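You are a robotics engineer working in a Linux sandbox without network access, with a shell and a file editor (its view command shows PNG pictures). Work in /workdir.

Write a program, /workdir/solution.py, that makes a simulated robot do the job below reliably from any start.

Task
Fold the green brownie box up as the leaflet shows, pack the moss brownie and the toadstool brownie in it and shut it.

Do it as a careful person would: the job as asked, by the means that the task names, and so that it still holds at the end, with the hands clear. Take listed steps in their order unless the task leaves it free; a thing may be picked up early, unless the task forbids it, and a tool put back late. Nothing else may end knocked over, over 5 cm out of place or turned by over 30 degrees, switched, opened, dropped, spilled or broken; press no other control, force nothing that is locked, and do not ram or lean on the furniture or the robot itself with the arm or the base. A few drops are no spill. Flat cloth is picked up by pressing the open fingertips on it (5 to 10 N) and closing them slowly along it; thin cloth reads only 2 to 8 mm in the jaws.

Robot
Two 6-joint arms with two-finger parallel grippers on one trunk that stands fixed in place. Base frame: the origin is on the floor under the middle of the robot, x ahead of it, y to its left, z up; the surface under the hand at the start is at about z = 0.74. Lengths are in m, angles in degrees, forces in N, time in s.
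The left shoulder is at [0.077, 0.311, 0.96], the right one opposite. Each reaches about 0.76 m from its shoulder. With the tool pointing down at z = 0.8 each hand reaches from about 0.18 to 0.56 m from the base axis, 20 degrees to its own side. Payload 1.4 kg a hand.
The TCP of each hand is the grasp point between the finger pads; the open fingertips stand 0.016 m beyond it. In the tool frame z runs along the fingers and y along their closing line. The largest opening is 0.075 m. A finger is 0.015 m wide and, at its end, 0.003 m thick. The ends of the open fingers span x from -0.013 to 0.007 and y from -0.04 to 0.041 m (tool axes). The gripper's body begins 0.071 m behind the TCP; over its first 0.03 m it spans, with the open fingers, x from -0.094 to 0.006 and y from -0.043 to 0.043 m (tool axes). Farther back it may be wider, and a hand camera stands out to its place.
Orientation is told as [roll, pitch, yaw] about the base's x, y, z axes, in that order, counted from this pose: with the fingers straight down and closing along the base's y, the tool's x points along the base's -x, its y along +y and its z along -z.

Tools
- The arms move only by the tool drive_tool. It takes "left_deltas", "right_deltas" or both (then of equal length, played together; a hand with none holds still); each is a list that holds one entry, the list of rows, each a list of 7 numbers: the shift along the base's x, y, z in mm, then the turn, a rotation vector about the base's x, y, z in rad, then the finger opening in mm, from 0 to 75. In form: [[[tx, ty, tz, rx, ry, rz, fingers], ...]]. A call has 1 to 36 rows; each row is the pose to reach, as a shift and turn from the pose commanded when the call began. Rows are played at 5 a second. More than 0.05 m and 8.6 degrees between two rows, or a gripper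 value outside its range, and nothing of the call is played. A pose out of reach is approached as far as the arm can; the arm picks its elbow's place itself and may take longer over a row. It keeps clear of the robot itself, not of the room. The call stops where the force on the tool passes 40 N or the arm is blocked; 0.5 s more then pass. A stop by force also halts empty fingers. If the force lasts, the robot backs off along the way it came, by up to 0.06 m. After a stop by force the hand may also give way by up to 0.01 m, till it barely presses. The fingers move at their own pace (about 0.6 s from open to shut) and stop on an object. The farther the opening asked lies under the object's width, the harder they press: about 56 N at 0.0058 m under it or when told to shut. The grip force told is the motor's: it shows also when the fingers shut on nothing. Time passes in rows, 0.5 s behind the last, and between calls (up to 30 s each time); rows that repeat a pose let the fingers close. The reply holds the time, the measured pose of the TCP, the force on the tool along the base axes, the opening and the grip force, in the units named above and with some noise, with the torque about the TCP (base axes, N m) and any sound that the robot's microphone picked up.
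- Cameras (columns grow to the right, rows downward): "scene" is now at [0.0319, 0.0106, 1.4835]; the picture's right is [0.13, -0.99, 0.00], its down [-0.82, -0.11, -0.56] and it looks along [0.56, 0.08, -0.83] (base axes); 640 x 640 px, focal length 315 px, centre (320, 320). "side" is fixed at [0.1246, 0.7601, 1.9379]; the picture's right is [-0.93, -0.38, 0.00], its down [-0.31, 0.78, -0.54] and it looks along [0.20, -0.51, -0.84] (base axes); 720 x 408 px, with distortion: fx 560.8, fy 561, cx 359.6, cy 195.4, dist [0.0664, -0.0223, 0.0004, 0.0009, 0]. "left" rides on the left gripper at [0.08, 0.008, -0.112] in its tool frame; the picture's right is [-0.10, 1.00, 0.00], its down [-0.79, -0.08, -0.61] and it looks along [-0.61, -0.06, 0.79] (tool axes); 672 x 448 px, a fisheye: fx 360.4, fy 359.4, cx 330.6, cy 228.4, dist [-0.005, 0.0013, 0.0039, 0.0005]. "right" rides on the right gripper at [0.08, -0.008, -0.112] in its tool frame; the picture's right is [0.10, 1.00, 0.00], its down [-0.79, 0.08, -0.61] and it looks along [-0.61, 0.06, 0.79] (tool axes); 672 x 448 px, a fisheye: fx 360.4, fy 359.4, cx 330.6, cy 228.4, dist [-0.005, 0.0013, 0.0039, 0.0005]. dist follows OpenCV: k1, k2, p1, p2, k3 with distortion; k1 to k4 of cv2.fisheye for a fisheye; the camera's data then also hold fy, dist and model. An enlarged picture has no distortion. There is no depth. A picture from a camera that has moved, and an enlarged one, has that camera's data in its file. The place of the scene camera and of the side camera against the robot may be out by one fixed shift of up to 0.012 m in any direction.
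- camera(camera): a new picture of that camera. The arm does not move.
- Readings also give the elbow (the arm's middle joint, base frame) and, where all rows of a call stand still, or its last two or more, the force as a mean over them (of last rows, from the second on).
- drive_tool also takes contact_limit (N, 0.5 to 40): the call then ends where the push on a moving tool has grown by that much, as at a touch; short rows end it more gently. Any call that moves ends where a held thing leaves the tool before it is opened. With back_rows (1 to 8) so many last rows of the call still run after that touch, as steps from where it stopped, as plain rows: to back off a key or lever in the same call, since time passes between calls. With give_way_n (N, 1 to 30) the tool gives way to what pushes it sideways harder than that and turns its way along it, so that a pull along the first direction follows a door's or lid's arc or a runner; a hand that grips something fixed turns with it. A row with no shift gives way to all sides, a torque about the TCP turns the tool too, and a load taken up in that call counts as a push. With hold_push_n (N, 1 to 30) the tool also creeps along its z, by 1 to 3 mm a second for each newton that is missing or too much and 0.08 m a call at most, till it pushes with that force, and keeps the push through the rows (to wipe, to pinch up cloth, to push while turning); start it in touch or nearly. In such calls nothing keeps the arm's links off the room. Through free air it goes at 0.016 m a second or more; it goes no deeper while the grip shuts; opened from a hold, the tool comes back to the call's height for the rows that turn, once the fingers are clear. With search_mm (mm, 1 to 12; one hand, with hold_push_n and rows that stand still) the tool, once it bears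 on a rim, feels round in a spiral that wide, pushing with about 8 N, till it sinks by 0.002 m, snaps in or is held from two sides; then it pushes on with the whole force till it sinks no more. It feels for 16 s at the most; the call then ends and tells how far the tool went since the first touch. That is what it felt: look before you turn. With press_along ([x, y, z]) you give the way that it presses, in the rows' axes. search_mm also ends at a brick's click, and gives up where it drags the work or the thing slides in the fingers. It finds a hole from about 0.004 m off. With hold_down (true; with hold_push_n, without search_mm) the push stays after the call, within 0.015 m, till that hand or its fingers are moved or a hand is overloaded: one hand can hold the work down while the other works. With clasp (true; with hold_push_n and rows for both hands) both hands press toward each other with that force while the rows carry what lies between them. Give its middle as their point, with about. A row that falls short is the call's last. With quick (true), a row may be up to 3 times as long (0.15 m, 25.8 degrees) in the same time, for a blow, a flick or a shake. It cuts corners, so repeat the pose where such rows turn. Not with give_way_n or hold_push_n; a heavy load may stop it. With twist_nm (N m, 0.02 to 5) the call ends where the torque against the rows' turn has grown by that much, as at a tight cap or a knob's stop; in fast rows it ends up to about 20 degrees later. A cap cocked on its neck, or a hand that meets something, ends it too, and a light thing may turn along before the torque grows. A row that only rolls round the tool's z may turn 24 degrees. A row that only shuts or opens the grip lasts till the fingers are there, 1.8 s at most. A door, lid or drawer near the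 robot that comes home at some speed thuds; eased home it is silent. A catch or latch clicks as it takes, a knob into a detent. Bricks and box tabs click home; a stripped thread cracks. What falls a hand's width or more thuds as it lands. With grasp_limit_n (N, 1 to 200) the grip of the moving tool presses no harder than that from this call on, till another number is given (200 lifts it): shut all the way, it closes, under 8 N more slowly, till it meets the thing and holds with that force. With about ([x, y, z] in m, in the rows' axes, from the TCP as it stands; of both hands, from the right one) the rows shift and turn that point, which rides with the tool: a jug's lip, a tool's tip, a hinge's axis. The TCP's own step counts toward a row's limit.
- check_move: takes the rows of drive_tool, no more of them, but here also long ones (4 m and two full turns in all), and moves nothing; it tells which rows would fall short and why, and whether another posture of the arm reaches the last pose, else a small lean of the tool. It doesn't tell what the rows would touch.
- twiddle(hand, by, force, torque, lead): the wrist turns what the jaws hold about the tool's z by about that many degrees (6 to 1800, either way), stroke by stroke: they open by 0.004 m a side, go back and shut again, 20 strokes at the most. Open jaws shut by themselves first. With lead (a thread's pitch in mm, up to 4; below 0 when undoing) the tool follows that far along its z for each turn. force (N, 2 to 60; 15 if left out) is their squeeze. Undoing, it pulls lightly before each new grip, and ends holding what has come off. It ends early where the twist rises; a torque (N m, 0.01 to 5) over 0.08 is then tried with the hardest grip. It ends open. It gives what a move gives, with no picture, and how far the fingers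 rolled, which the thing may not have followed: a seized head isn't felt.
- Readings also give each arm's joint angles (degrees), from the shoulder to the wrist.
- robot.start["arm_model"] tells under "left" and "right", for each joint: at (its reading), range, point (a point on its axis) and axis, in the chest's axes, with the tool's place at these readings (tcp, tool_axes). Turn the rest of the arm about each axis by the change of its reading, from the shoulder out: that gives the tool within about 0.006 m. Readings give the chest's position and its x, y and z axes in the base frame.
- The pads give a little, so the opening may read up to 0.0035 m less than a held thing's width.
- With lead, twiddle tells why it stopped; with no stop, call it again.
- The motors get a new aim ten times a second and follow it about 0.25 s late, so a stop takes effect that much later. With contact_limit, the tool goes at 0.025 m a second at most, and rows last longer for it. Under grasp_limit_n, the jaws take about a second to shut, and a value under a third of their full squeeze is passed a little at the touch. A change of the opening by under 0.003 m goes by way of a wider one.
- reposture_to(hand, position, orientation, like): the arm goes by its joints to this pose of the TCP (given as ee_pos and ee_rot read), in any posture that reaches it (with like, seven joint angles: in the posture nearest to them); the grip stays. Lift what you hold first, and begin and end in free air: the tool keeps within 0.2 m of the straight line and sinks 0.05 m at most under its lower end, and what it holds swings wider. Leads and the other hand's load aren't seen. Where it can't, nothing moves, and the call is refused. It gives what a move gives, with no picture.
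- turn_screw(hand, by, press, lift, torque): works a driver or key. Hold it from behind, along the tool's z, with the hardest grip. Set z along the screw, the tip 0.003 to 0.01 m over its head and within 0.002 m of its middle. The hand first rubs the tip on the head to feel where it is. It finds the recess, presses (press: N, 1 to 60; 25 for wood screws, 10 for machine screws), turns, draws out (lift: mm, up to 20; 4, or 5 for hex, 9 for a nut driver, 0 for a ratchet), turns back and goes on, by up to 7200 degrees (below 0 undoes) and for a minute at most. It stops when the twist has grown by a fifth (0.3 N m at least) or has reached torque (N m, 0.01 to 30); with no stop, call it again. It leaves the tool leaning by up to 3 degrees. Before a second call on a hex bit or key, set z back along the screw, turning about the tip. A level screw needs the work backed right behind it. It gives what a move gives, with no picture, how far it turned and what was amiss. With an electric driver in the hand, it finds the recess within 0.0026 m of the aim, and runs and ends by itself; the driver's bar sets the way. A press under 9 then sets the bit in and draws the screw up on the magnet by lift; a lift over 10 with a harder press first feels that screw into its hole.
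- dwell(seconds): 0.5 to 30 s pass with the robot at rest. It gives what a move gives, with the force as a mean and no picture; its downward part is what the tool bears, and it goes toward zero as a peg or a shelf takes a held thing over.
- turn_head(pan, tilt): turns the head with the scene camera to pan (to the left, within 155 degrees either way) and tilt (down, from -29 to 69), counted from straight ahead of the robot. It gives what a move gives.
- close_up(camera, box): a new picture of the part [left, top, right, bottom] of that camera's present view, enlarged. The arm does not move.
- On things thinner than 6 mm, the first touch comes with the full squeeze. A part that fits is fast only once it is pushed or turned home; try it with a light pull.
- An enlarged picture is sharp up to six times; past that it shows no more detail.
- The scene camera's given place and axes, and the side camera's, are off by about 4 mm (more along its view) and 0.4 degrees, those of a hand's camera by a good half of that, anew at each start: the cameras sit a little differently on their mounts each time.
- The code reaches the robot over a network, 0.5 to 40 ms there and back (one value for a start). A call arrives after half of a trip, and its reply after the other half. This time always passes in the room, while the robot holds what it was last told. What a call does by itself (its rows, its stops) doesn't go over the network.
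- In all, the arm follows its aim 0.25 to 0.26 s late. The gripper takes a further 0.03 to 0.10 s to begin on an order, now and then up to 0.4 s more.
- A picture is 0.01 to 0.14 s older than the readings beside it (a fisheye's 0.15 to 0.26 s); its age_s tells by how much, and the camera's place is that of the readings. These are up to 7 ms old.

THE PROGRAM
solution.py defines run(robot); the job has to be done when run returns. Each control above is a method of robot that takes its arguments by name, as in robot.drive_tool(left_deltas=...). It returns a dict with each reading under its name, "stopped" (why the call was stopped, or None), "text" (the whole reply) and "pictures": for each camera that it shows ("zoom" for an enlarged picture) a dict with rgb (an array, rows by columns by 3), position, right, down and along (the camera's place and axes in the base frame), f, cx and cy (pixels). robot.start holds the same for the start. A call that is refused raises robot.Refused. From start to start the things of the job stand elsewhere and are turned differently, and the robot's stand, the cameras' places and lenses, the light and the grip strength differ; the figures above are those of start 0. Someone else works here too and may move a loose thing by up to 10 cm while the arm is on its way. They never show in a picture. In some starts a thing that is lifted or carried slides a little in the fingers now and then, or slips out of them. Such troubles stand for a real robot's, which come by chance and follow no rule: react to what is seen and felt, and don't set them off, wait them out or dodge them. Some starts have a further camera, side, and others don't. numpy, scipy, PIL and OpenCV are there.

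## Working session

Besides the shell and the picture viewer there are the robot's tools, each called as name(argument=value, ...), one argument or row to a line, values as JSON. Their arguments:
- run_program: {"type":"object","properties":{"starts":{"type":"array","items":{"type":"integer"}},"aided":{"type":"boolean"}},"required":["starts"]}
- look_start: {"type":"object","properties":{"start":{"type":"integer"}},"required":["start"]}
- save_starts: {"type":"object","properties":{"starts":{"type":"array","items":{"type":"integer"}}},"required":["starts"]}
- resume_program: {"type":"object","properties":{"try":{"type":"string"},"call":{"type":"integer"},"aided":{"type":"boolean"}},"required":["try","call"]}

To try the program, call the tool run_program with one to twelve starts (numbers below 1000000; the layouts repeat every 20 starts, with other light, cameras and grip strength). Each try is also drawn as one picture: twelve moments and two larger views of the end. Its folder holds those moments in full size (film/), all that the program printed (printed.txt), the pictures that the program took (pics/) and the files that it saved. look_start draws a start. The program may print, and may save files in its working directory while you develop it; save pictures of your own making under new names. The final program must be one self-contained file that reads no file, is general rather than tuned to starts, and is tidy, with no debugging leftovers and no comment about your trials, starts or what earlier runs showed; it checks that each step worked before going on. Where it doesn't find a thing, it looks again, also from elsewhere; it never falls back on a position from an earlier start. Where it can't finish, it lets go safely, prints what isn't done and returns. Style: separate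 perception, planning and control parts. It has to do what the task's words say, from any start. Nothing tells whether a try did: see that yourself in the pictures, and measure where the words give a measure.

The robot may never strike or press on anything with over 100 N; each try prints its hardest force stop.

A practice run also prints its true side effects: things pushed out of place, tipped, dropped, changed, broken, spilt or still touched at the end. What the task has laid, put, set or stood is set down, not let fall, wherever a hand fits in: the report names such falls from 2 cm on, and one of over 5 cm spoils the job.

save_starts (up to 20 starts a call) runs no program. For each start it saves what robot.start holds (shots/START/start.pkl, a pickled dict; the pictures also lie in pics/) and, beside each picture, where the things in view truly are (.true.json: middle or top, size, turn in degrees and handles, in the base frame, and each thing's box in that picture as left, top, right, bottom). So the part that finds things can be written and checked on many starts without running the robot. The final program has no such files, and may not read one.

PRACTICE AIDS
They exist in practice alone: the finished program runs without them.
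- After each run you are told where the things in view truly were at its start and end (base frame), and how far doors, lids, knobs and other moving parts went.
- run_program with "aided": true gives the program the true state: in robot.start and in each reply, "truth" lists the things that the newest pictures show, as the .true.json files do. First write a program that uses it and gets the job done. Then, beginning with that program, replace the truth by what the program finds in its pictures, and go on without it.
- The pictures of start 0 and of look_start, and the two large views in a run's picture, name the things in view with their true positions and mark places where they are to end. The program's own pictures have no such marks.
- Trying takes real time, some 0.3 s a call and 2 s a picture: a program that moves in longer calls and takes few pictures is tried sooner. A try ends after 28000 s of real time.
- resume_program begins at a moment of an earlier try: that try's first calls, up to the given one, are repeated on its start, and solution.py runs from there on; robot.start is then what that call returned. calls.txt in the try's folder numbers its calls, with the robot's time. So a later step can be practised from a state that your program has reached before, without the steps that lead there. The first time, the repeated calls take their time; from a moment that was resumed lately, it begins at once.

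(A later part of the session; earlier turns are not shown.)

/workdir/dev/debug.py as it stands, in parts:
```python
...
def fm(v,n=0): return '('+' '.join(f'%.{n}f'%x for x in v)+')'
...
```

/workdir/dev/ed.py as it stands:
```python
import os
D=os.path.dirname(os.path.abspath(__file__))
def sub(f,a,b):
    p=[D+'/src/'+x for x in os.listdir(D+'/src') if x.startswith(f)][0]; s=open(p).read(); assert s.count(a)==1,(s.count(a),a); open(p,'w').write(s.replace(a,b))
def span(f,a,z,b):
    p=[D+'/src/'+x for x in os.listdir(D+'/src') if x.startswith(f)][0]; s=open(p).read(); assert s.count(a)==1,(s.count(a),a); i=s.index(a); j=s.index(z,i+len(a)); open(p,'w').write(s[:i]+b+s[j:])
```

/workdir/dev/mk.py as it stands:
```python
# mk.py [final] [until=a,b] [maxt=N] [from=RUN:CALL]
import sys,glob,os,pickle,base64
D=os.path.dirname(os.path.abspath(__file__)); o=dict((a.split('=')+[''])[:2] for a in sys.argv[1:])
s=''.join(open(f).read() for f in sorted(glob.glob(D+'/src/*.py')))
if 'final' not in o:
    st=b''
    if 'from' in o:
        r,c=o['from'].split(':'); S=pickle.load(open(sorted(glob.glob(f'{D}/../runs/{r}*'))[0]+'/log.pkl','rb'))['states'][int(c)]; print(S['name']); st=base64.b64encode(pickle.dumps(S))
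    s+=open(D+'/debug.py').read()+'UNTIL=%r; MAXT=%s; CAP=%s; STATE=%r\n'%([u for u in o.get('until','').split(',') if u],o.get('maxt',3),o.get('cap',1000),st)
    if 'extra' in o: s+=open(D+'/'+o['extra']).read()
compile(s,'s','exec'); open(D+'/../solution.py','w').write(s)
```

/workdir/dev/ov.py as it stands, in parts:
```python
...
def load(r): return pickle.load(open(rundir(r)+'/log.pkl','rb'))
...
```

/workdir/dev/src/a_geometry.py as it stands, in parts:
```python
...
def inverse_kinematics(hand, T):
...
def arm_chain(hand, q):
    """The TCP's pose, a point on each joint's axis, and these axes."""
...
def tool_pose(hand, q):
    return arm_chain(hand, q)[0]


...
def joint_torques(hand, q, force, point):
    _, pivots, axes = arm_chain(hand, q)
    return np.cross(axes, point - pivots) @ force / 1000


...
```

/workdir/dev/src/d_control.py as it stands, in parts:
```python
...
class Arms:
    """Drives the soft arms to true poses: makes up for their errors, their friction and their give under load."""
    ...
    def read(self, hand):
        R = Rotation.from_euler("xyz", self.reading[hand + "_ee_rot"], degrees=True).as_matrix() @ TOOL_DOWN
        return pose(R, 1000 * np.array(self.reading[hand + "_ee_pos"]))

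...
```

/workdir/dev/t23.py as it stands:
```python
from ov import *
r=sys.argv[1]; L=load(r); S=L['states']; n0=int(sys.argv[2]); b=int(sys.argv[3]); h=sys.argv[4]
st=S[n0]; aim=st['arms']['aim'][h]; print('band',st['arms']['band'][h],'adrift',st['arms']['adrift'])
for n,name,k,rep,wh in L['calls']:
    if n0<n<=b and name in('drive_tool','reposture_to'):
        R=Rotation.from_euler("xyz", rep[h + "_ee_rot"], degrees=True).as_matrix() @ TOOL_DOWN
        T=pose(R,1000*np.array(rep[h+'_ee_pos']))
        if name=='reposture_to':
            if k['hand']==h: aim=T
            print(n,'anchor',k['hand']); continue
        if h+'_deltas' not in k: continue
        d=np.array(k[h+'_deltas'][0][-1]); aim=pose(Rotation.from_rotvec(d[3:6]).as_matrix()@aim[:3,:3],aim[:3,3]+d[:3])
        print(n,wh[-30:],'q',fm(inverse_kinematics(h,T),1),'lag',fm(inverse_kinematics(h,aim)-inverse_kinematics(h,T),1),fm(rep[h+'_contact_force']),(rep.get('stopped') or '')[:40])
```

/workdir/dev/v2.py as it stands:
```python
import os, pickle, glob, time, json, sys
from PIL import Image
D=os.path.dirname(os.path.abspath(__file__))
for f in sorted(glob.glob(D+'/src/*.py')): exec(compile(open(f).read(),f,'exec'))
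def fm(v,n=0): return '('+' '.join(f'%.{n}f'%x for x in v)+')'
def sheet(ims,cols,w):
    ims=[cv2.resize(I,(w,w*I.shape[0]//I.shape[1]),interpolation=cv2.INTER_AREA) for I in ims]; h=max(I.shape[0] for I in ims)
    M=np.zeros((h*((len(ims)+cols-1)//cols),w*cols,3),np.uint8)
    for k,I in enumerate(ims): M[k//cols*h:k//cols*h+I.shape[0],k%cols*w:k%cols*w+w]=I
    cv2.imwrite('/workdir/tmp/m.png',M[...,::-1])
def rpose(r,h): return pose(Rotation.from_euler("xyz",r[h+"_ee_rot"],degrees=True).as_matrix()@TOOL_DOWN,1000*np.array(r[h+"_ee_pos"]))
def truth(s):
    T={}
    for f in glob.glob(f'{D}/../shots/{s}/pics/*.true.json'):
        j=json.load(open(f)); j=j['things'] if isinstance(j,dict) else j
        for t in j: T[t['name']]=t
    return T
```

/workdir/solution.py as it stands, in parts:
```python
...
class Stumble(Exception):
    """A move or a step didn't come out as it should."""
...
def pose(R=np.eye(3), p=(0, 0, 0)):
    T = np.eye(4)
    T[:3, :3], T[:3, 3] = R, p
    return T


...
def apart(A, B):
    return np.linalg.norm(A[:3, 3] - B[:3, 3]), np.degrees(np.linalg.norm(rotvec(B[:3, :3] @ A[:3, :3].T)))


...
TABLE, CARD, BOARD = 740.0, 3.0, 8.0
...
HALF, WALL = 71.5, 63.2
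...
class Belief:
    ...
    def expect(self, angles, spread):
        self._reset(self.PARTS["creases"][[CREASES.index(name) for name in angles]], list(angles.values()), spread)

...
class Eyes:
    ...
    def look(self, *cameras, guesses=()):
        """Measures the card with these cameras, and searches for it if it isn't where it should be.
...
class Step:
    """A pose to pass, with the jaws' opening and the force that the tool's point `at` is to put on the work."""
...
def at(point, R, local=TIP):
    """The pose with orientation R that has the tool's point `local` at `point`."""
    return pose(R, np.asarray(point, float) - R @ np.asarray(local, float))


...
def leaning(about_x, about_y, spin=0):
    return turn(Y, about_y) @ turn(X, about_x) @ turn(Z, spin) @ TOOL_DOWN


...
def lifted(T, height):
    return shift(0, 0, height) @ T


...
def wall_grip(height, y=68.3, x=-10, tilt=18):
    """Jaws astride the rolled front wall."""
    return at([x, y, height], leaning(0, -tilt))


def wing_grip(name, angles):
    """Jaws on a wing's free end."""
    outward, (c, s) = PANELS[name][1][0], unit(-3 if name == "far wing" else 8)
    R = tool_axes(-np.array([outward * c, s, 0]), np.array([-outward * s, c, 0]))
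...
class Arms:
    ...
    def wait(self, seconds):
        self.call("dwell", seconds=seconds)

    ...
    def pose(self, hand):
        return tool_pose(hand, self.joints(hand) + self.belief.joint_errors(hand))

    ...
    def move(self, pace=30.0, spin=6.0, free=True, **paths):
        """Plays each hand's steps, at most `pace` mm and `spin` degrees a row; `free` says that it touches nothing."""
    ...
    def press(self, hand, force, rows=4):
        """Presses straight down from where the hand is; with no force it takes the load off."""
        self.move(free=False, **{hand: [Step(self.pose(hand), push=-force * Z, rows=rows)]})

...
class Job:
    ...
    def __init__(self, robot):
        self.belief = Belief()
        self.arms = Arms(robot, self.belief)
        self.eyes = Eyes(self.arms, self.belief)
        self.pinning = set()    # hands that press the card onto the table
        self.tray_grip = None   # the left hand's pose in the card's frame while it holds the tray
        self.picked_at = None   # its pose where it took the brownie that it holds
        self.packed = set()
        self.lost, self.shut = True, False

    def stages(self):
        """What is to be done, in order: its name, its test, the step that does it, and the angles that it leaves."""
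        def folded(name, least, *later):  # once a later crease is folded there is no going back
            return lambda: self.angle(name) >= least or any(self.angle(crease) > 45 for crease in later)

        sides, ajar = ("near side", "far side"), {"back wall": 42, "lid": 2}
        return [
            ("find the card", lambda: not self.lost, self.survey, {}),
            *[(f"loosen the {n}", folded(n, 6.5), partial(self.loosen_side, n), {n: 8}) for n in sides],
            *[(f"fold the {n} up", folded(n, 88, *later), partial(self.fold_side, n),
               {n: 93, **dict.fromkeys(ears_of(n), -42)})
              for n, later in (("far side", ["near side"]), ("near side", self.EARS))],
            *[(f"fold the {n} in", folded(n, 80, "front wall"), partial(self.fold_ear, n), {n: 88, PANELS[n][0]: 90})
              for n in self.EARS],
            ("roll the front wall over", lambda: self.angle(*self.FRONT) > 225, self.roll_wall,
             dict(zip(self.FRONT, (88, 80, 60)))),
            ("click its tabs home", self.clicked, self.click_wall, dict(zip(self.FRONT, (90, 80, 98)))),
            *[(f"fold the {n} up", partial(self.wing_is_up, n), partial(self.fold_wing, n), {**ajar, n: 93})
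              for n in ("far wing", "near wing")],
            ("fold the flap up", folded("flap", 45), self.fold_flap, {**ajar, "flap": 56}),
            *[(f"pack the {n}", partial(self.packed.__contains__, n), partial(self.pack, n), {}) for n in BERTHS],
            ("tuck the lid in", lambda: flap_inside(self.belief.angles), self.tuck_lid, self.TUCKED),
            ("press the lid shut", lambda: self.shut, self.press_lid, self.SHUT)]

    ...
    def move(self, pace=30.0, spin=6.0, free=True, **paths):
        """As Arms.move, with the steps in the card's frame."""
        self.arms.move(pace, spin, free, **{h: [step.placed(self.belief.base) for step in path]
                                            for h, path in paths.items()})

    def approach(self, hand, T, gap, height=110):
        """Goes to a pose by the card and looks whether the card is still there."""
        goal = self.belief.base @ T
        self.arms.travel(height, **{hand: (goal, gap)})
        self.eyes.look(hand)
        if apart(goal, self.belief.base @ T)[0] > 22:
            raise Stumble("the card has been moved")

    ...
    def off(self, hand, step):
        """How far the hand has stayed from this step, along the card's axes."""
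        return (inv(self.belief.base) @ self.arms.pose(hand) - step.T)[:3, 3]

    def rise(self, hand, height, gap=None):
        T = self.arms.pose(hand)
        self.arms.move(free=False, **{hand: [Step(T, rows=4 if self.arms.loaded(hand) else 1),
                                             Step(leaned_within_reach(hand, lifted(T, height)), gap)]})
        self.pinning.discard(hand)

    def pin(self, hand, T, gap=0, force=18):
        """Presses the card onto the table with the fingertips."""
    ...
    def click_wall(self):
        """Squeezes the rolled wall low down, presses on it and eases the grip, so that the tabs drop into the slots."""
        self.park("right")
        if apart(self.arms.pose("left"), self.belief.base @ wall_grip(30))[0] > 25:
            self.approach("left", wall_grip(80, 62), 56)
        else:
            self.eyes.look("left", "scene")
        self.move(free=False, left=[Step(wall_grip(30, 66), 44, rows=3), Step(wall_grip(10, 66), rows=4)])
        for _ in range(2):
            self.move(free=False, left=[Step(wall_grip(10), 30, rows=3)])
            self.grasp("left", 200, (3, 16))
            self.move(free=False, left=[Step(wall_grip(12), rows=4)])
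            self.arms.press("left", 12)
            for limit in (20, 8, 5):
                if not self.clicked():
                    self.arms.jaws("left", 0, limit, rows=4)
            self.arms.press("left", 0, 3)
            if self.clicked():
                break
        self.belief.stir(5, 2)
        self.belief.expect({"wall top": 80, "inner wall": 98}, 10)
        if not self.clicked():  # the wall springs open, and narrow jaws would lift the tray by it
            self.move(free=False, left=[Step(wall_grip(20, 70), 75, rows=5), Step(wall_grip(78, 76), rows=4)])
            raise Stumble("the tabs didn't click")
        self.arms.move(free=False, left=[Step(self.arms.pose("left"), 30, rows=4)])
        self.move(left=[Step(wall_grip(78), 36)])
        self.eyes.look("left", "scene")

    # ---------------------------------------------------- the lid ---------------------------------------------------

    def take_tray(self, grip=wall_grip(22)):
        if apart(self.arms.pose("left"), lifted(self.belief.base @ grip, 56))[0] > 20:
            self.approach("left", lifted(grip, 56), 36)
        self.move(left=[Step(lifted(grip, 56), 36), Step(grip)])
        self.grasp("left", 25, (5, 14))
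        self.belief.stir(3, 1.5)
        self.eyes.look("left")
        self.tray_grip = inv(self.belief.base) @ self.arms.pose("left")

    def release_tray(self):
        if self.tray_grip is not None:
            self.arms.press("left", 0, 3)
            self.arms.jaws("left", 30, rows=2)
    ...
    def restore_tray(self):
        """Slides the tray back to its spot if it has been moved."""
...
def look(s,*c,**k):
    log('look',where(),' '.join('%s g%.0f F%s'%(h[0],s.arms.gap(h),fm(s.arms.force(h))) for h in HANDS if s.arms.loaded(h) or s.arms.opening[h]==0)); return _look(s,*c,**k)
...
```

```bash
cd /workdir/dev; python3 - <<'EOF'
s=open('t23.py').read()
s=s.replace("        print(n,wh[-30:]","        q=inverse_kinematics(h,T); _,piv,ax=arm_chain(h,q); tl=-(joint_torques(h,q,np.array(rep[h+'_contact_force']),T[:3,3])+ax@np.array(rep[h+'_moment']))/Arms.STIFFNESS\n        print(n,'felt',fm(tl,1),'err',fm(inverse_kinematics(h,aim)-q-tl,1),fm((aim-tool_pose(h,q+tl))[:3,3]),wh[-22:]").replace(",'q',fm(inverse_kinematics(h,T),1)","")
open('t23.py','w').write(s)
EOF
python3 t23.py 062_start153 250 283 left; python3 t23.py 060_start153 202 330 left | cut -c1-170
```

```text
band {1: array([0.16208799, 1.1036617 , 0.48636022, 0.75083031, 0.95517637,
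       0.73263993]), -1: array([-0.32553499, -1.26217595, -1.13033131, -1.08705037, -0.87532085,
       -0.59719774])} adrift {'left'}
252 felt (0.6 1.5 2.9 6.1 1.1 1.4) err (-0.8 -4.6 1.1 -9.7 0.8 -2.6) (23 -39 32) _exp:1945 lag (-0.2 -3.2 4.0 -3.7 2.0 -1.2) (6 -10 1) 
255 felt (0.4 0.6 1.8 4.1 1.4 1.1) err (-0.2 -2.7 1.2 -7.2 0.4 -1.9) (17 -24 18) _exp:1947 lag (0.2 -2.2 3.0 -3.1 1.8 -0.8) (5 -7 -0) 
256 felt (0.8 0.7 1.8 4.1 2.0 1.0) err (-0.6 -3.0 1.3 -7.3 -0.2 -1.8) (14 -28 18) _exp:1947 lag (0.2 -2.2 3.1 -3.2 1.8 -0.8) (4 -7 -0) 
257 felt (0.9 1.1 2.2 4.5 2.2 1.2) err (-0.8 -3.3 0.9 -7.6 -0.4 -2.0) (15 -32 22) _exp:1947 lag (0.1 -2.2 3.1 -3.2 1.8 -0.8) (4 -8 1) 
258 felt (0.2 1.3 1.7 2.9 0.0 0.6) err (-0.1 -2.5 1.9 -6.6 1.8 -1.3) (16 -16 15) _exp:1948 lag (0.1 -1.2 3.6 -3.7 1.8 -0.7) (3 -5 2) 
260 felt (-0.4 1.3 -0.4 -3.2 -2.7 -0.2) err (0.5 0.4 3.0 1.4 1.5 0.4) (-7 25 -15) _exp:1950 lag (0.2 1.7 2.7 -1.7 -1.2 0.2) (-3 5 5) 
264 felt (-0.1 -1.3 -1.0 -1.0 0.5 -0.5) err (0.1 -1.9 3.0 -1.0 -0.1 0.5) (-4 6 2) _exp:1954>rise:1302 lag (-0.0 -3.2 1.9 -2.0 0.4 0.1) (-1 2 -3) 
268 felt (0.0 1.2 2.5 5.2 -0.2 1.4) err (-0.2 -4.2 1.5 -8.9 1.9 -2.8) (26 -28 29) _exp:1945 lag (-0.1 -2.9 3.9 -3.7 1.7 -1.3) (7 -8 1) 
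271 felt (0.5 0.7 1.4 2.9 1.3 0.7) err (-0.3 -2.8 1.7 -6.4 0.5 -1.4) (13 -20 16) _exp:1947 lag (0.1 -2.1 3.1 -3.4 1.7 -0.6) (3 -5 0) 
272 felt (0.6 0.4 1.1 2.6 1.9 0.5) err (-0.6 -2.4 2.0 -5.9 -0.2 -1.1) (8 -19 11) _exp:1947 lag (0.1 -2.0 3.1 -3.3 1.8 -0.6) (2 -5 -0) 
273 felt (0.4 0.2 1.1 2.7 1.4 0.7) err (-0.3 -2.2 1.9 -6.0 0.4 -1.3) (10 -17 11) _exp:1947 lag (0.1 -2.0 3.0 -3.3 1.8 -0.6) (3 -5 -1) 
274 felt (0.1 0.7 0.1 -0.8 -0.2 -0.0) err (0.0 -0.7 3.6 -3.2 1.9 -0.5) (2 7 -7) _exp:1948 lag (0.1 -0.0 3.7 -4.0 1.7 -0.6) (-1 1 2) 
276 felt (-0.4 7.5 3.2 -2.3 -8.5 0.7) err (0.6 -0.9 2.2 1.0 2.2 0.3) (0 18 1) _exp:1950 lag (0.2 6.6 5.4 -1.3 -6.4 1.1) (-3 4 22) 
280 felt (-0.3 -1.1 -0.8 -0.6 0.1 -0.2) err (0.3 -2.0 2.6 -1.4 -0.0 0.2) (0 4 5) _exp:1954>rise:1302 lag (0.0 -3.1 1.8 -2.1 0.1 0.0) (-0 2 -3) 
band {1: array([0.14849039, 1.14305718, 0.6413633 , 0.75083031, 0.7207819 ,
       0.7193291 ]), -1: array([-0.27993049, -1.26217595, -1.09887764, -1.02828472, -0.87532085,
       -0.60547098])} adrift set()
203 felt (-0.3 -1.1 -0.5 -0.1 -2.3 0.9) err (0.2 0.1 -0.5 1.5 3.0 -1.1) (5 7 -7) se_wall:1507>rise:1302 lag (-0.2 -1.0 -1.0 1.3 0.7 -0.2) (1 1 -3) 
207 felt (0.3 0.9 0.8 0.9 1.8 -1.3) err (-0.2 0.0 -0.4 -2.0 -0.9 0.7) (6 -7 7) all:1509>approach:1288 lag (0.2 0.9 0.4 -1.1 0.9 -0.6) (0 -2 2) 
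212 felt (-0.4 1.3 0.8 1.0 1.4 -0.2) err (-0.0 -0.0 -0.5 -1.5 -0.7 0.9) (5 -6 6) l:1480>raise_wall:1514 lag (-0.4 1.3 0.3 -0.6 0.7 0.7) (1 1 4) 
213 felt (-0.2 0.2 -1.3 -1.5 2.6 0.4) err (-0.2 0.9 0.1 1.2 -1.5 0.3) (-11 1 -8) l:1480>raise_wall:1515 lag (-0.4 1.2 -1.2 -0.4 1.0 0.7) (-4 5 4) 
215 felt (0.3 -0.6 -2.3 -3.7 3.1 1.3) err (-0.7 2.2 0.6 4.6 -2.3 -0.7) (-25 8 -36) l:1480>raise_wall:1518 lag (-0.4 1.7 -1.7 0.9 0.7 0.6) (-6 8 0) 
216 felt (-0.4 -0.3 1.3 2.4 -4.0 0.1) err (0.6 -1.4 -0.6 -1.5 2.3 -0.7) (18 1 14) l:1480>raise_wall:1520 lag (0.1 -1.7 0.7 0.9 -1.7 -0.6) (6 -4 -2) 
222 felt (-0.8 0.6 -1.9 -4.6 -1.1 2.0) err (-0.1 2.0 1.4 6.4 -0.1 -0.9) (-29 28 -36) roll_wall:1482 lag (-0.9 2.6 -0.5 1.8 -1.2 1.1) (-6 9 5) 
223 felt (0.5 1.6 2.5 4.2 0.7 -1.8) err (-2.5 1.4 -4.6 -1.8 -0.4 4.1) (6 -42 12) roll_wall:1487 lag (-2.1 3.0 -2.2 2.4 0.3 2.3) (4 -6 2) stopped in row 5 (left hand): the
224 felt (-1.7 0.4 -1.6 -4.2 -3.7 2.7) err (-1.7 5.8 -3.4 9.5 3.3 1.4) (-28 23 -45) roll_wall:1487 lag (-3.3 6.2 -5.0 5.2 -0.4 4.2) (-4 10 4) 
228 felt (-0.9 -0.9 -1.9 -3.8 -1.8 1.8) err (-1.8 6.7 -3.4 11.6 2.0 1.7) (-40 28 -49) roll_wall:1494 lag (-2.7 5.8 -5.3 7.8 0.2 3.5) (-4 7 0) 
232 anchor right
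237 felt (-0.1 2.1 1.2 0.3 -0.7 0.1) err (-2.4 4.0 -4.4 2.4 1.1 3.2) (-11 -15 -14) click_wall:1544 lag (-2.5 6.2 -3.2 2.7 0.4 3.4) (0 0 6) 
238 felt (-0.1 1.9 1.7 2.1 0.2 -0.5) err (-2.2 4.0 -5.2 2.9 1.5 3.7) (-6 -16 -11) click_wall:1546 lag (-2.3 5.9 -3.5 5.0 1.7 3.2) (3 -2 4) 
239 felt (-0.5 1.3 0.7 0.2 -1.3 0.3) err (-1.9 4.7 -4.3 5.1 2.9 2.7) (-13 2 -21) k_wall:1547>grasp:1316 lag (-2.4 5.9 -3.6 5.2 1.6 3.1) (1 1 3) 
240 felt (-0.7 -0.6 -1.8 -3.9 -1.4 0.9) err (-1.6 6.2 -3.3 9.4 3.1 1.2) (-30 26 -42) click_wall:1548 lag (-2.3 5.6 -5.1 5.4 1.7 2.2) (-4 6 1) 
241 felt (-0.1 6.0 3.6 1.4 -0.5 -0.7) err (-2.2 3.6 -6.0 3.4 0.7 2.9) (-4 -20 -5) click_wall:1549 lag (-2.4 9.6 -2.5 4.8 0.2 2.2) (1 -1 16) 
242 felt (0.2 6.7 4.3 2.7 -0.2 -1.3) err (-2.5 2.9 -6.9 2.2 0.3 3.5) (3 -33 2) click_wall:1552 lag (-2.3 9.6 -2.5 4.9 0.1 2.2) (2 -3 16) 
243 felt (-0.2 5.2 3.1 1.4 -1.1 -0.5) err (-2.2 4.3 -5.6 3.7 1.4 2.8) (-8 -13 -12) click_wall:1552 lag (-2.3 9.5 -2.6 5.1 0.2 2.4) (1 -0 14) 
244 felt (-0.2 3.9 2.0 0.3 -1.3 -0.0) err (-2.2 5.0 -5.0 5.9 1.6 2.4) (-18 -0 -19) click_wall:1552 lag (-2.3 8.9 -3.0 6.2 0.4 2.4) (-0 1 11) 
245 felt (0.3 0.9 1.3 2.3 0.0 -1.3) err (-2.4 3.0 -4.8 1.3 -0.0 3.8) (-5 -27 -4) click_wall:1553 lag (-2.1 3.8 -3.5 3.6 -0.0 2.5) (2 -4 0) 
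246 felt (-0.3 0.5 1.2 2.3 -1.2 -0.6) err (-1.8 3.3 -4.8 1.3 1.9 3.0) (1 -18 -6) click_wall:1561 lag (-2.1 3.8 -3.6 3.6 0.8 2.4) (4 -3 -0) 
247 felt (0.1 -1.8 -1.3 -1.1 0.6 0.7) err (-2.5 4.6 -3.8 6.4 1.4 3.0) (-24 -2 -24) click_wall:1562 lag (-2.4 2.9 -5.1 5.3 2.0 3.7) (-1 1 -4) 
251 felt (-0.3 0.4 0.4 0.3 -0.5 0.5) err (-2.0 4.9 -4.7 3.1 2.3 3.0) (-9 -8 -20) ay:1597>take_tray:1570 lag (-2.3 5.3 -4.3 3.5 1.8 3.6) (1 -0 1) 
252 felt (-0.3 0.9 0.7 0.4 -0.7 0.2) err (-2.0 4.4 -5.0 3.5 2.3 3.3) (-7 -10 -14) e_tray:1571>grasp:1316 lag (-2.3 5.3 -4.3 4.0 1.7 3.5) (1 -0 2) 
256 felt (1.8 0.6 -1.5 -4.2 7.0 -2.6) err (-3.7 2.9 1.7 5.2 -2.3 1.1) (-59 -12 -28) ng:1647>move_tray:1604 lag (-1.8 3.4 0.2 1.0 4.7 -1.5) (-10 2 6) 
266 felt (-0.5 0.8 -1.8 -6.1 -1.7 0.9) err (-2.3 5.6 -1.5 9.3 4.3 2.0) (-42 28 -47) ld_wing:1654>lead:1638 lag (-2.8 6.4 -3.2 3.2 2.7 2.9) (-8 9 7) 
268 felt (0.2 2.5 0.7 -1.6 -0.4 -0.6) err (-2.8 3.6 -2.6 2.9 3.1 2.6) (-19 -5 -20) ld_wing:1659>lead:1638 lag (-2.6 6.2 -1.9 1.3 2.7 2.0) (-3 2 8) 
270 felt (-0.0 2.6 1.6 0.4 0.5 -1.1) err (-2.5 2.7 -1.5 -0.3 1.3 2.4) (-13 -14 -16) ld_wing:1664>lead:1638 lag (-2.5 5.3 0.0 0.1 1.8 1.3) (1 -1 7) 
278 felt (0.0 1.9 0.2 -1.7 1.4 -0.4) err (-2.6 3.1 -0.3 1.6 1.2 2.7) (-27 -6 -25) ng:1649>move_tray:1604 lag (-2.6 5.0 -0.1 -0.1 2.6 2.3) (-4 3 6) 
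288 felt (-0.3 1.4 1.1 1.2 -0.4 0.8) err (-2.6 1.4 -1.2 0.8 4.8 1.6) (-7 -6 -10) ld_wing:1662>lead:1638 lag (-2.9 2.7 -0.0 1.9 4.5 2.4) (2 -1 3) 
290 felt (0.5 1.4 0.1 -1.3 1.7 -0.3) err (-3.0 2.6 -0.1 3.1 2.4 2.7) (-31 -3 -24) ld_wing:1664>lead:1638 lag (-2.6 4.0 -0.0 1.8 4.1 2.4) (-3 1 5) 
297 felt (-0.9 2.6 3.5 5.2 -1.3 -0.2) err (-2.3 1.9 -5.9 -0.4 1.5 5.5) (12 -38 8) ap:1676>move_tray:1604 lag (-3.2 4.5 -2.4 4.8 0.2 5.3) (9 -5 4) 
317 felt (0.0 1.9 2.9 4.7 0.1 -1.7) err (-2.2 1.7 -5.7 -2.0 -0.2 4.5) (13 -45 10) 1691>release_tray:1578 lag (-2.2 3.6 -2.7 2.7 -0.1 2.8) (6 -7 2) 
318 felt (-0.0 -0.2 -0.4 -0.7 -0.3 0.5) err (-2.1 3.7 -2.2 3.4 -0.0 2.3) (-22 -5 -22) 1691>release_tray:1579 lag (-2.2 3.5 -2.7 2.7 -0.3 2.8) (-1 1 -0) 
319 felt (-0.1 -1.1 -0.8 -0.5 -0.5 0.3) err (-2.1 3.3 -3.4 5.2 1.2 2.5) (-17 -4 -13) se_tray:1581>rise:1302 lag (-2.2 2.2 -4.2 4.7 0.7 2.9) (-0 1 -3) 
320 anchor left
321 felt (0.2 0.4 1.8 3.7 -0.1 0.1) err (-0.1 -1.8 -0.5 -3.6 -0.4 -1.1) (17 8 5) pack:1693>park:1320 lag (0.0 -1.4 1.3 0.1 -0.4 -1.0) (6 2 1) 
328 felt (-0.0 0.7 0.6 0.3 0.2 0.5) err (0.2 0.2 0.2 -1.5 1.1 0.3) (6 2 -1) pack:1697>carry:1714 lag (0.1 0.9 0.8 -1.2 1.3 0.7) (1 0 2) 
```

```bash
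cd /workdir/dev; python3 - <<'EOF'
from ed import *
sub('c','''    return at([x, y, height], leaning(0, -tilt))

''','''    return at([x, y, height], leaning(0, -tilt))


WALL_PRESS = at([-10, 67, WALL + CARD], leaning(0, -18, -90))  # the shut fingertips lie across its top

''')
sub('e','''        self.lost, self.shut = True, False
''','''        self.lost, self.seated, self.shut = True, False, False
''')
sub('e','''dict(zip(self.FRONT, (90, 80, 98)))),
''','''dict(zip(self.FRONT, (90, 80, 98)))),
            ("press its top flat", lambda: self.seated, self.seat_wall, {}),
''')
sub('e','''        self.move(left=[Step(wall_grip(78), 36)])
        self.eyes.look("left", "scene")
''','''        self.move(left=[Step(wall_grip(78), 36)])
        self.eyes.look("left", "scene")

    def seat_wall(self):
        """Presses on the top of the rolled wall, so that its tabs go all the way down."""
        self.restore_tray()
        self.pin("left", WALL_PRESS, 0, 8)
        for force in (14, 20):
            if self.off("left", Step(WALL_PRESS))[2] < -12:
                raise Stumble("the fingertips slipped off the wall")
            self.arms.press("left", force)
        self.arms.wait(3)
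        self.rise("left", 30)
        self.seated = True
        self.belief.expect({"wall top": 91, "inner wall": 88}, 2)
        self.eyes.look("left", "scene")
''')
sub('e','''        if apart(self.arms.pose("left"), lifted(self.belief.base @ grip, 56))[0] > 20:
            self.approach("left", lifted(grip, 56), 36)
''','''        self.approach("left", lifted(grip, 56), 36)
''')
EOF
cd ..; python3 dev/mk.py from=060_start153:250 maxt=3; grep -n "def take_tray" -A9 solution.py
```

```text
fold the far wing up
1585:    def take_tray(self, grip=wall_grip(22)):
1586-        self.approach("left", lifted(grip, 56), 36)
1587-        self.move(left=[Step(lifted(grip, 56), 36), Step(grip)])
1588-        self.grasp("left", 25, (5, 14))
1589-        self.belief.stir(3, 1.5)
1590-        self.eyes.look("left")
1591-        self.tray_grip = inv(self.belief.base) @ self.arms.pose("left")
1592-
1593-    def release_tray(self):
1594-        if self.tray_grip is not None:
```

resume_program(
  try="060_start153",
  call=250,
  aided=true,
)

```text
start 153: the program ran to its end; ended at 740 s after 179 calls; force stops 0; side effects: none; picture: runs/063_start153/film.png
truly, at the start (base frame, m): green brownie box middle [0.447, -0.144, 0.741], turned 179.0 degrees; moss brownie middle [0.452, 0.139, 0.758], turned -88.0 degrees; green brownie box inside top [0.447, -0.145, 0.743], turned 179.0 degrees; toadstool brownie middle [0.572, 0.142, 0.758], turned -88.0 degrees; green brownie box right side middle [0.344, -0.141, 0.741], turned to -0.0 degrees (shut 90.0, open 0.0); green brownie box right back ear middle [0.342, -0.239, 0.741], turned to 0.0 degrees (shut 90.0, open 0.0); green brownie box back wall middle [0.445, -0.247, 0.741], turned to -0.0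 degrees (shut 90.0, open 0.0); green brownie box right front ear middle [0.347, -0.043, 0.741], turned to -0.0 degrees (shut 90.0, open 0.0); marble brownie board middle [0.512, 0.14, 0.744], turned -88.0 degrees; cottage fence middle [0.458, 0.325, 0.771], turned -90.0 degrees; green brownie box inner wall middle [0.452, 0.029, 0.741], turned to -0.0 degrees (shut 90.0, open 0.0); green brownie box front wall middle [0.45, -0.04, 0.741], turned to -0.0 degrees (shut 90.0, open 0.0); forked fir half middle [0.508, 0.308, 0.788], turned -90.0 degrees; green brownie box right lid wing middle [0.352, -0.346, 0.741], turned to 0.0 degrees (shut 90.0, open 0.0); wafer ridge roll middle [0.348, 0.37, 0.76], turned 0.0 degrees; green brownie box lid middle [0.442, -0.345, 0.741], turned to -0.0 degrees (shut 90.0, open 0.0)
truly, at the end (base frame, m): green brownie box middle [0.411, -0.107, 0.741], turned 179.0 degrees; moss brownie middle [0.379, -0.115, 0.753], turned 180.0 degrees; green brownie box inside top [0.411, -0.108, 0.743], turned 179.0 degrees; toadstool brownie middle [0.44, -0.117, 0.753], turned 179.0 degrees; wafer ridge roll middle [0.348, 0.37, 0.76], turned 0.0 degrees; marble wafer board middle [0.348, 0.37, 0.748], turned -90.0 degrees; cottage door middle [0.458, 0.422, 0.775], turned -90.0 degrees; cottage fence middle [0.458, 0.325, 0.771], turned -90.0 degrees; forked fir half middle [0.508, 0.412, 0.788], turned -90.0 degrees; forked fir half middle [0.508, 0.308, 0.788], turned -90.0 degrees; fir drying rack middle [0.508, 0.36, 0.749], turned -90.0 degrees; pointed fir half middle [0.558, 0.412, 0.792], turned -90.0 degrees; green brownie box right back ear middle [0.368, -0.174, 0.773], turned to 89.5 degrees (shut 90.0, open 0.0); green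 brownie box back wall middle [0.41, -0.179, 0.773], turned to 88.1 degrees (shut 90.0, open 0.0); pointed fir half middle [0.558, 0.308, 0.792], turned -90.0 degrees; green brownie box left back ear middle [0.452, -0.176, 0.773], turned to 89.5 degrees (shut 90.0, open 0.0)
truly, parts that move: green brownie box right side turns from 90 (shut) to 0 (open) degrees: -0 at the start, -0 to 90 on the way, 89.9 at the end; green brownie box right back ear turns from 90 (shut) to 0 (open) degrees: 0 at the start, 0 to 90.1 on the way, 89.5 at the end; green brownie box back wall turns from 90 (shut) to 0 (open) degrees: -0 at the start, -1.9 to 90.4 on the way, 88.1 at the end; green brownie box right front ear turns from 90 (shut) to 0 (open) degrees: -0 at the start, -0 to 89.8 on the way, 89.6 at the end; green brownie box inner wall turns from 90 (shut) to 0 (open) degrees: -0 at the start, -0 to 98 on the way, 90.4 at the end; green brownie box front wall turns from 90 (shut) to 0 (open) degrees: -0 at the start, -0 to 90.2 on the way, 89.6 at the end; green brownie box right lid wing turns from 90 (shut) to 0 (open) degrees: 0 at the start, -0.3 to 157.3 on the way, 93.1 at the end; green brownie box lid turns from 90 (shut) to 0 (open) degrees: -0 at the start, -1.1 to 94.8 on the way, 94.7 at the end
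The box is folded, packed and shut.
```

```bash
cd /workdir; sed -n 1,24p runs/063_start153/log.txt | cut -c1-200; grep -E '==|=>|!!|heard|stopped| NO |OTHER' runs/063_start153/log.txt | cut -c1-200; cd dev; python3 - <<'EOF'
from ov import *
L=load('063_start153')
last=None
for n,v in sorted(L['all'].items()):
    a=v['truth'][1]; t=(a.get('wall top'),a.get('inner wall'))
    if t!=last and t!=(None,None): print(n,t,end='; '); last=t
EOF
```

```text
250 0s == press its top flat
252 432s look seat_wall:1572>pin:1312>approach:1293 l g0 F(1 -2 2)
254 433s  #254 L ok 161*0.91 (395 -122)-5 mv0 err(-3 -2 -0)-0.3 t0/0 
262 447s look seat_wall:1581 l g0 F(1 1 -4)
265 448s  #264 L ok 146*0.92 (395 -121)-5 mv0 err(-3 -1 -0)-0.2 t0/0 
265 448s  #265 S ok 324*0.98 (395 -122)-5 mv1 err(-3 -2 -0)-0.3 t0/0 
265 448s =>  F=90 T=91 I=88 ns=90 nfe=90 nbe=91 fs=91 ffe=90 fbe=90
265 448s == fold the far wing up
266 452s look fold_wing:1658>hold_tray:1614>take_tray:1586>approach:1293 
268 453s  #268 L ok 277*0.95 (395 -122)-5 mv0 err(-3 -2 -0)-0.2 t0/0 
270 458s   jaws left 36.1->8.7 (0,25)
270 458s look fold_wing:1658>hold_tray:1614>take_tray:1590 l g9 F(-1 -0 3)
272 459s  #272 L ok 191*0.91 (395 -121)-6 mv1 err(-3 -0 -1)-0.6 t0/0 
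274 465s look fold_wing:1668>take_lid_part:1633 l g9 F(-10 2 6)
277 466s  #276 S ok 420*0.95 (413 -94)-34 mv3 err(-6 -1 2)-0.5 t44/44 B=-2~1
277 466s  #277 L ok 180*0.84 (414 -94)-34 mv2 err(-5 -2 1)-0.5 t44/44 
278 468s look fold_wing:1668>take_lid_part:1635 l g9 F(-10 3 6)
280 469s  #280 R ok 82*0.78 (414 -94)-35 mv0 err(-5 -2 1)+0.5 t44/44 
283 473s   jaws right 49.8->1.7 (0,200)
289 507s   jaws right 1.7->29.7 (30,None)
290 508s look fold_wing:1685>leave_lid_part:1643 l g9 F(8 -6 3)
293 509s  #292 S ok 360*0.98 (402 -106)-35 mv2 err(-5 -1 1)-0.0 t14/14 
293 509s  #293 R ok 285*0.85 (403 -106)-35 mv1 err(-4 -0 -0)-0.0 t14/14 
293 509s   rivals [-15] -191 
250 0s == press its top flat
265 448s =>  F=90 T=91 I=88 ns=90 nfe=90 nbe=91 fs=91 ffe=90 fbe=90
265 448s == fold the far wing up
294 512s =>  F=90 T=91 I=88 B=40 ns=90 nfe=90 nbe=90 fs=91 fw=92 ffe=90 fbe=90
294 512s == fold the near wing up
314 552s =>  F=90 T=91 I=88 B=41 ns=90 nw=94 nfe=90 nbe=90 fs=91 fw=93 ffe=90 fbe=90
314 552s == fold the flap up
333 584s =>  F=90 T=91 I=88 B=37 f=55 ns=90 nw=94 nfe=90 nbe=90 fs=91 fw=93 ffe=90 fbe=90
333 584s == pack the moss brownie
363 626s =>  F=90 T=91 I=88 B=37 f=55 ns=90 nw=94 nfe=90 nbe=90 fs=91 fw=93 ffe=90 fbe=90
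363 626s == pack the toadstool brownie
394 665s =>  F=90 T=91 I=88 B=37 f=55 ns=90 nw=94 nfe=90 nbe=90 fs=91 fw=93 ffe=90 fbe=90
394 665s == tuck the lid in
421 706s =>  F=90 T=91 I=88 B=89 l=82 f=95 ns=90 nw=94 nfe=90 nbe=90 fs=91 fw=93 ffe=90 fbe=90
421 706s == press the lid shut
429 739s =>  F=90 T=91 I=88 B=89 l=91 f=88 ns=90 nw=94 nfe=90 nbe=90 fs=91 fw=93 ffe=90 fbe=90
254 (81.2, 98.0); 264 (89.8, 89.6); 272 (89.9, 90.6); 276 (89.8, 90.6); 292 (89.9, 90.6); 298 (89.8, 90.6); 312 (90.0, 90.5); 346 (89.1, 90.2); 397 (89.1, 90.3); 403 (89.0, 90.4); 
```

```bash
cd /workdir; cp -r dev/src dev/old/src_064; python3 dev/mk.py maxt=8 cap=1150
```

```text
(no output)
```

run_program(
  starts=[163,164,170,172,175,176,177,179,180,181,187,189],
  aided=true,
)

```text
start 163: the program ran to its end; ended at 711 s after 407 calls; force stops 0; side effects: none; picture: runs/064_start163/film.png
truly, at the start (base frame, m): green brownie box middle [0.489, -0.118, 0.741], turned 151.0 degrees; moss brownie middle [0.385, 0.185, 0.758], turned -79.0 degrees; green brownie box inside top [0.489, -0.12, 0.743], turned 151.0 degrees; toadstool brownie middle [0.502, 0.208, 0.758], turned -79.0 degrees; wafer ridge roll middle [0.348, 0.47, 0.76], turned 0.0 degrees; marble wafer board middle [0.348, 0.47, 0.748], turned -90.0 degrees; cottage door middle [0.458, 0.522, 0.775], turned -90.0 degrees; cottage fence middle [0.458, 0.425, 0.771], turned -90.0 degrees; green brownie box lid flap middle [0.345, -0.375, 0.741], turned to -0.0 degrees (shut 90.0, open 0.0); forked fir half middle [0.508, 0.512, 0.788], turned -90.0 degrees; forked fir half middle [0.508, 0.408, 0.788], turned -90.0 degrees; fir drying rack middle [0.508, 0.46, 0.749], turned -90.0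 degrees; pointed fir half middle [0.558, 0.512, 0.792], turned -90.0 degrees; green brownie box left lid wing middle [0.468, -0.341, 0.741], turned to 0.0 degrees (shut 90.0, open 0.0); green brownie box lid middle [0.391, -0.294, 0.741], turned to -0.0 degrees (shut 90.0, open 0.0); pointed fir half middle [0.558, 0.408, 0.792], turned -90.0 degrees
truly, at the end (base frame, m): green brownie box middle [0.418, -0.1, 0.741], turned -179.0 degrees; moss brownie middle [0.389, -0.111, 0.753], turned -176.0 degrees; green brownie box inside top [0.418, -0.102, 0.743], turned -179.0 degrees; toadstool brownie middle [0.449, -0.11, 0.753], turned -179.0 degrees; wafer ridge roll middle [0.348, 0.47, 0.76], turned 0.0 degrees; marble wafer board middle [0.348, 0.47, 0.748], turned -90.0 degrees; cottage fence middle [0.458, 0.425, 0.771], turned -90.0 degrees; cottage door middle [0.458, 0.522, 0.775], turned -90.0 degrees; forked fir half middle [0.508, 0.408, 0.788], turned -90.0 degrees; forked fir half middle [0.508, 0.512, 0.788], turned -90.0 degrees; fir drying rack middle [0.508, 0.46, 0.749], turned -90.0 degrees; pointed fir half middle [0.558, 0.408, 0.792], turned -90.0 degrees; pointed fir half middle [0.558, 0.512, 0.792], turned -90.0 degrees; green brownie box right back ear middle [0.377, -0.169, 0.773], turned to 89.5 degrees (shut 90.0, open 0.0); marble brownie board middle [0.444, 0.196, 0.744], turned -79.0 degrees; green brownie box back wall middle [0.419, -0.173, 0.773], turned to 88.1 degrees (shut 90.0, open 0.0)
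truly, parts that move: green brownie box lid flap turns from 90 (shut) to 0 (open) degrees: -0 at the start, -14.4 to 121.2 on the way, 85.2 at the end; green brownie box left lid wing turns from 90 (shut) to 0 (open) degrees: 0 at the start, 0 to 154.8 on the way, 92.1 at the end; green brownie box lid turns from 90 (shut) to 0 (open) degrees: -0 at the start, -1.4 to 94.7 on the way, 94.7 at the end; green brownie box right lid wing turns from 90 (shut) to 0 (open) degrees: 0 at the start, -0.5 to 157 on the way, 93.1 at the end; green brownie box right back ear turns from 90 (shut) to 0 (open) degrees: 0 at the start, -77.1 to 153 on the way, 89.5 at the end; green brownie box right side turns from 90 (shut) to 0 (open) degrees: -0 at the start, -0 to 160.8 on the way, 89.8 at the end; green brownie box back wall turns from 90 (shut) to 0 (open) degrees: -0 at the start, -2.4 to 90.4 on the way, 88.1 at the end; green brownie box right front ear turns from 90 (shut) to 0 (open) degrees: -0 at the start, -77.1 to 150.7 on the way, 89.6 at the end
The box is folded, packed and shut.

start 164: the program ran to its end; ended at 714 s after 410 calls; force stops 0; side effects: none; picture: runs/064_start164/film.png
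truly, at the start (base frame, m): green brownie box middle [0.365, -0.176, 0.741], turned 171.0 degrees; moss brownie middle [0.345, 0.155, 0.758], turned -109.0 degrees; green brownie box inside top [0.364, -0.178, 0.743], turned 171.0 degrees; toadstool brownie middle [0.459, 0.117, 0.758], turned -109.0 degrees; green brownie box back wall middle [0.348, -0.278, 0.741], turned to -0.0 degrees (shut 90.0, open 0.0); marble brownie board middle [0.402, 0.136, 0.744], turned -109.0 degrees; green brownie box left back ear middle [0.451, -0.289, 0.741], turned to 0.0 degrees (shut 90.0, open 0.0); green brownie box right back ear middle [0.247, -0.256, 0.741], turned to 0.0 degrees (shut 90.0, open 0.0); green brownie box left side middle [0.467, -0.193, 0.741], turned to -0.0 degrees (shut 90.0, open 0.0); green brownie box lid middle [0.333, -0.375, 0.741], turned to -0.0 degrees (shut 90.0, open 0.0); green brownie box right side middle [0.263, -0.16, 0.741], turned to -0.0 degrees (shut 90.0, open 0.0); green brownie box inner wall middle [0.392, -0.006, 0.741], turned to -0.0 degrees (shut 90.0, open 0.0); green brownie box left lid wing middle [0.421, -0.393, 0.741], turned to 0.0 degrees (shut 90.0, open 0.0); green brownie box right lid wing middle [0.243, -0.364, 0.741], turned to 0.0 degrees (shut 90.0, open 0.0); green brownie box wall top middle [0.387, -0.04, 0.741], turned to -0.0 degrees (shut 90.0, open 0.0); green brownie box front wall middle [0.381, -0.074, 0.741], turned to -0.0 degrees (shut 90.0, open 0.0)
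truly, at the end (base frame, m): green brownie box middle [0.416, -0.106, 0.741], turned -178.0 degrees; moss brownie middle [0.388, -0.116, 0.753], turned -177.0 degrees; green brownie box inside top [0.416, -0.107, 0.743], turned -178.0 degrees; toadstool brownie middle [0.446, -0.115, 0.753], turned -179.0 degrees; wafer ridge roll middle [0.248, 0.42, 0.76], turned 0.0 degrees; cottage door middle [0.358, 0.472, 0.775], turned -90.0 degrees; cottage fence middle [0.358, 0.375, 0.771], turned -90.0 degrees; marble wafer board middle [0.248, 0.42, 0.748], turned -90.0 degrees; forked fir half middle [0.408, 0.462, 0.788], turned -90.0 degrees; forked fir half middle [0.408, 0.358, 0.788], turned -90.0 degrees; fir drying rack middle [0.408, 0.41, 0.749], turned -90.0 degrees; pointed fir half middle [0.458, 0.462, 0.792], turned -90.0 degrees; pointed fir half middle [0.458, 0.358, 0.792], turned -90.0 degrees; green brownie box right back ear middle [0.377, -0.175, 0.773], turned to 89.5 degrees (shut 90.0, open 0.0); green brownie box back wall middle [0.419, -0.178, 0.773], turned to 88.1 degrees (shut 90.0, open 0.0); green brownie box left back ear middle [0.46, -0.172, 0.773], turned to 89.5 degrees (shut 90.0, open 0.0)
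truly, parts that move: green brownie box back wall turns from 90 (shut) to 0 (open) degrees: -0 at the start, -2.1 to 90.4 on the way, 88.1 at the end; green brownie box left back ear turns from 90 (shut) to 0 (open) degrees: 0 at the start, -72.9 to 150.9 on the way, 89.5 at the end; green brownie box right back ear turns from 90 (shut) to 0 (open) degrees: 0 at the start, -77.2 to 152.5 on the way, 89.5 at the end; green brownie box left side turns from 90 (shut) to 0 (open) degrees: -0 at the start, -0 to 159.6 on the way, 90.5 at the end; green brownie box lid turns from 90 (shut) to 0 (open) degrees: -0 at the start, -0.7 to 94.8 on the way, 94.7 at the end; green brownie box right side turns from 90 (shut) to 0 (open) degrees: -0 at the start, -0 to 160.9 on the way, 90.3 at the end; green brownie box inner wall turns from 90 (shut) to 0 (open) degrees: -0 at the start, -0 to 110.5 on the way, 90.5 at the end; green brownie box left lid wing turns from 90 (shut) to 0 (open) degrees: 0 at the start, 0 to 155.5 on the way, 92.3 at the end
The box is folded, packed and shut.

start 170: the program ran to its end; ended at 735 s after 419 calls; force stops 0; side effects: none; picture: runs/064_start170/film.png
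truly, at the start (base frame, m): green brownie box middle [0.301, -0.074, 0.741], turned -179.0 degrees; moss brownie middle [0.508, 0.193, 0.758], turned 91.0 degrees; green brownie box inside top [0.301, -0.075, 0.743], turned -179.0 degrees; toadstool brownie middle [0.388, 0.19, 0.758], turned 91.0 degrees; green brownie box back wall middle [0.302, -0.177, 0.741], turned to -0.0 degrees (shut 90.0, open 0.0); marble brownie board middle [0.448, 0.191, 0.744], turned 91.0 degrees; green brownie box left back ear middle [0.405, -0.17, 0.741], turned to 0.0 degrees (shut 90.0, open 0.0); green brownie box left side middle [0.404, -0.072, 0.741], turned to -0.0 degrees (shut 90.0, open 0.0); green brownie box inner wall middle [0.298, 0.099, 0.741], turned to -0.0 degrees (shut 90.0, open 0.0); green brownie box right back ear middle [0.199, -0.173, 0.741], turned to 0.0 degrees (shut 90.0, open 0.0); green brownie box right side middle [0.198, -0.075, 0.741], turned to -0.0 degrees (shut 90.0, open 0.0); green brownie box wall top middle [0.299, 0.064, 0.741], turned to -0.0 degrees (shut 90.0, open 0.0); green brownie box lid middle [0.304, -0.275, 0.741], turned to -0.0 degrees (shut 90.0, open 0.0); green brownie box front wall middle [0.299, 0.03, 0.741], turned to -0.0 degrees (shut 90.0, open 0.0); green brownie box left front ear middle [0.402, 0.026, 0.741], turned to -0.0 degrees (shut 90.0, open 0.0); green brownie box left lid wing middle [0.394, -0.277, 0.741], turned to 0.0 degrees (shut 90.0, open 0.0)
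truly, at the end (base frame, m): green brownie box middle [0.42, -0.1, 0.741], turned -178.0 degrees; moss brownie middle [0.392, -0.112, 0.753], turned 2.0 degrees; green brownie box inside top [0.421, -0.102, 0.743], turned -178.0 degrees; toadstool brownie middle [0.453, -0.112, 0.753], turned 1.0 degrees; wafer ridge roll middle [0.298, 0.47, 0.76], turned 0.0 degrees; marble wafer board middle [0.298, 0.47, 0.748], turned -90.0 degrees; cottage fence middle [0.408, 0.425, 0.771], turned -90.0 degrees; cottage door middle [0.408, 0.522, 0.775], turned -90.0 degrees; forked fir half middle [0.458, 0.408, 0.788], turned -90.0 degrees; forked fir half middle [0.458, 0.512, 0.788], turned -90.0 degrees; fir drying rack middle [0.458, 0.46, 0.749], turned -90.0 degrees; pointed fir half middle [0.508, 0.408, 0.792], turned -90.0 degrees; pointed fir half middle [0.508, 0.512, 0.792], turned -90.0 degrees; green brownie box right back ear middle [0.381, -0.17, 0.773], turned to 89.5 degrees (shut 90.0, open 0.0); green brownie box back wall middle [0.423, -0.173, 0.773], turned to 88.1 degrees (shut 90.0, open 0.0); marble brownie board middle [0.448, 0.191, 0.744], turned 91.0 degrees
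truly, parts that move: green brownie box back wall turns from 90 (shut) to 0 (open) degrees: -0 at the start, -1.8 to 90.4 on the way, 88.1 at the end; green brownie box left back ear turns from 90 (shut) to 0 (open) degrees: 0 at the start, -74.1 to 151.9 on the way, 89.5 at the end; green brownie box left side turns from 90 (shut) to 0 (open) degrees: -0 at the start, -0 to 159.9 on the way, 89.8 at the end; green brownie box inner wall turns from 90 (shut) to 0 (open) degrees: -0 at the start, -0 to 109.4 on the way, 90 at the end; green brownie box right back ear turns from 90 (shut) to 0 (open) degrees: 0 at the start, -76.3 to 152.4 on the way, 89.5 at the end; green brownie box right side turns from 90 (shut) to 0 (open) degrees: -0 at the start, -0 to 160.6 on the way, 90.9 at the end; green brownie box wall top turns from 90 (shut) to 0 (open) degrees: -0 at the start, -0.3 to 96.8 on the way, 89.4 at the end; green brownie box lid turns from 90 (shut) to 0 (open) degrees: -0 at the start, -0.9 to 94.8 on the way, 94.7 at the end
The box is folded, packed and shut.

start 172: the program ran to its end; ended at 779 s after 450 calls; force stops 0; side effects: none; picture: runs/064_start172/film.png
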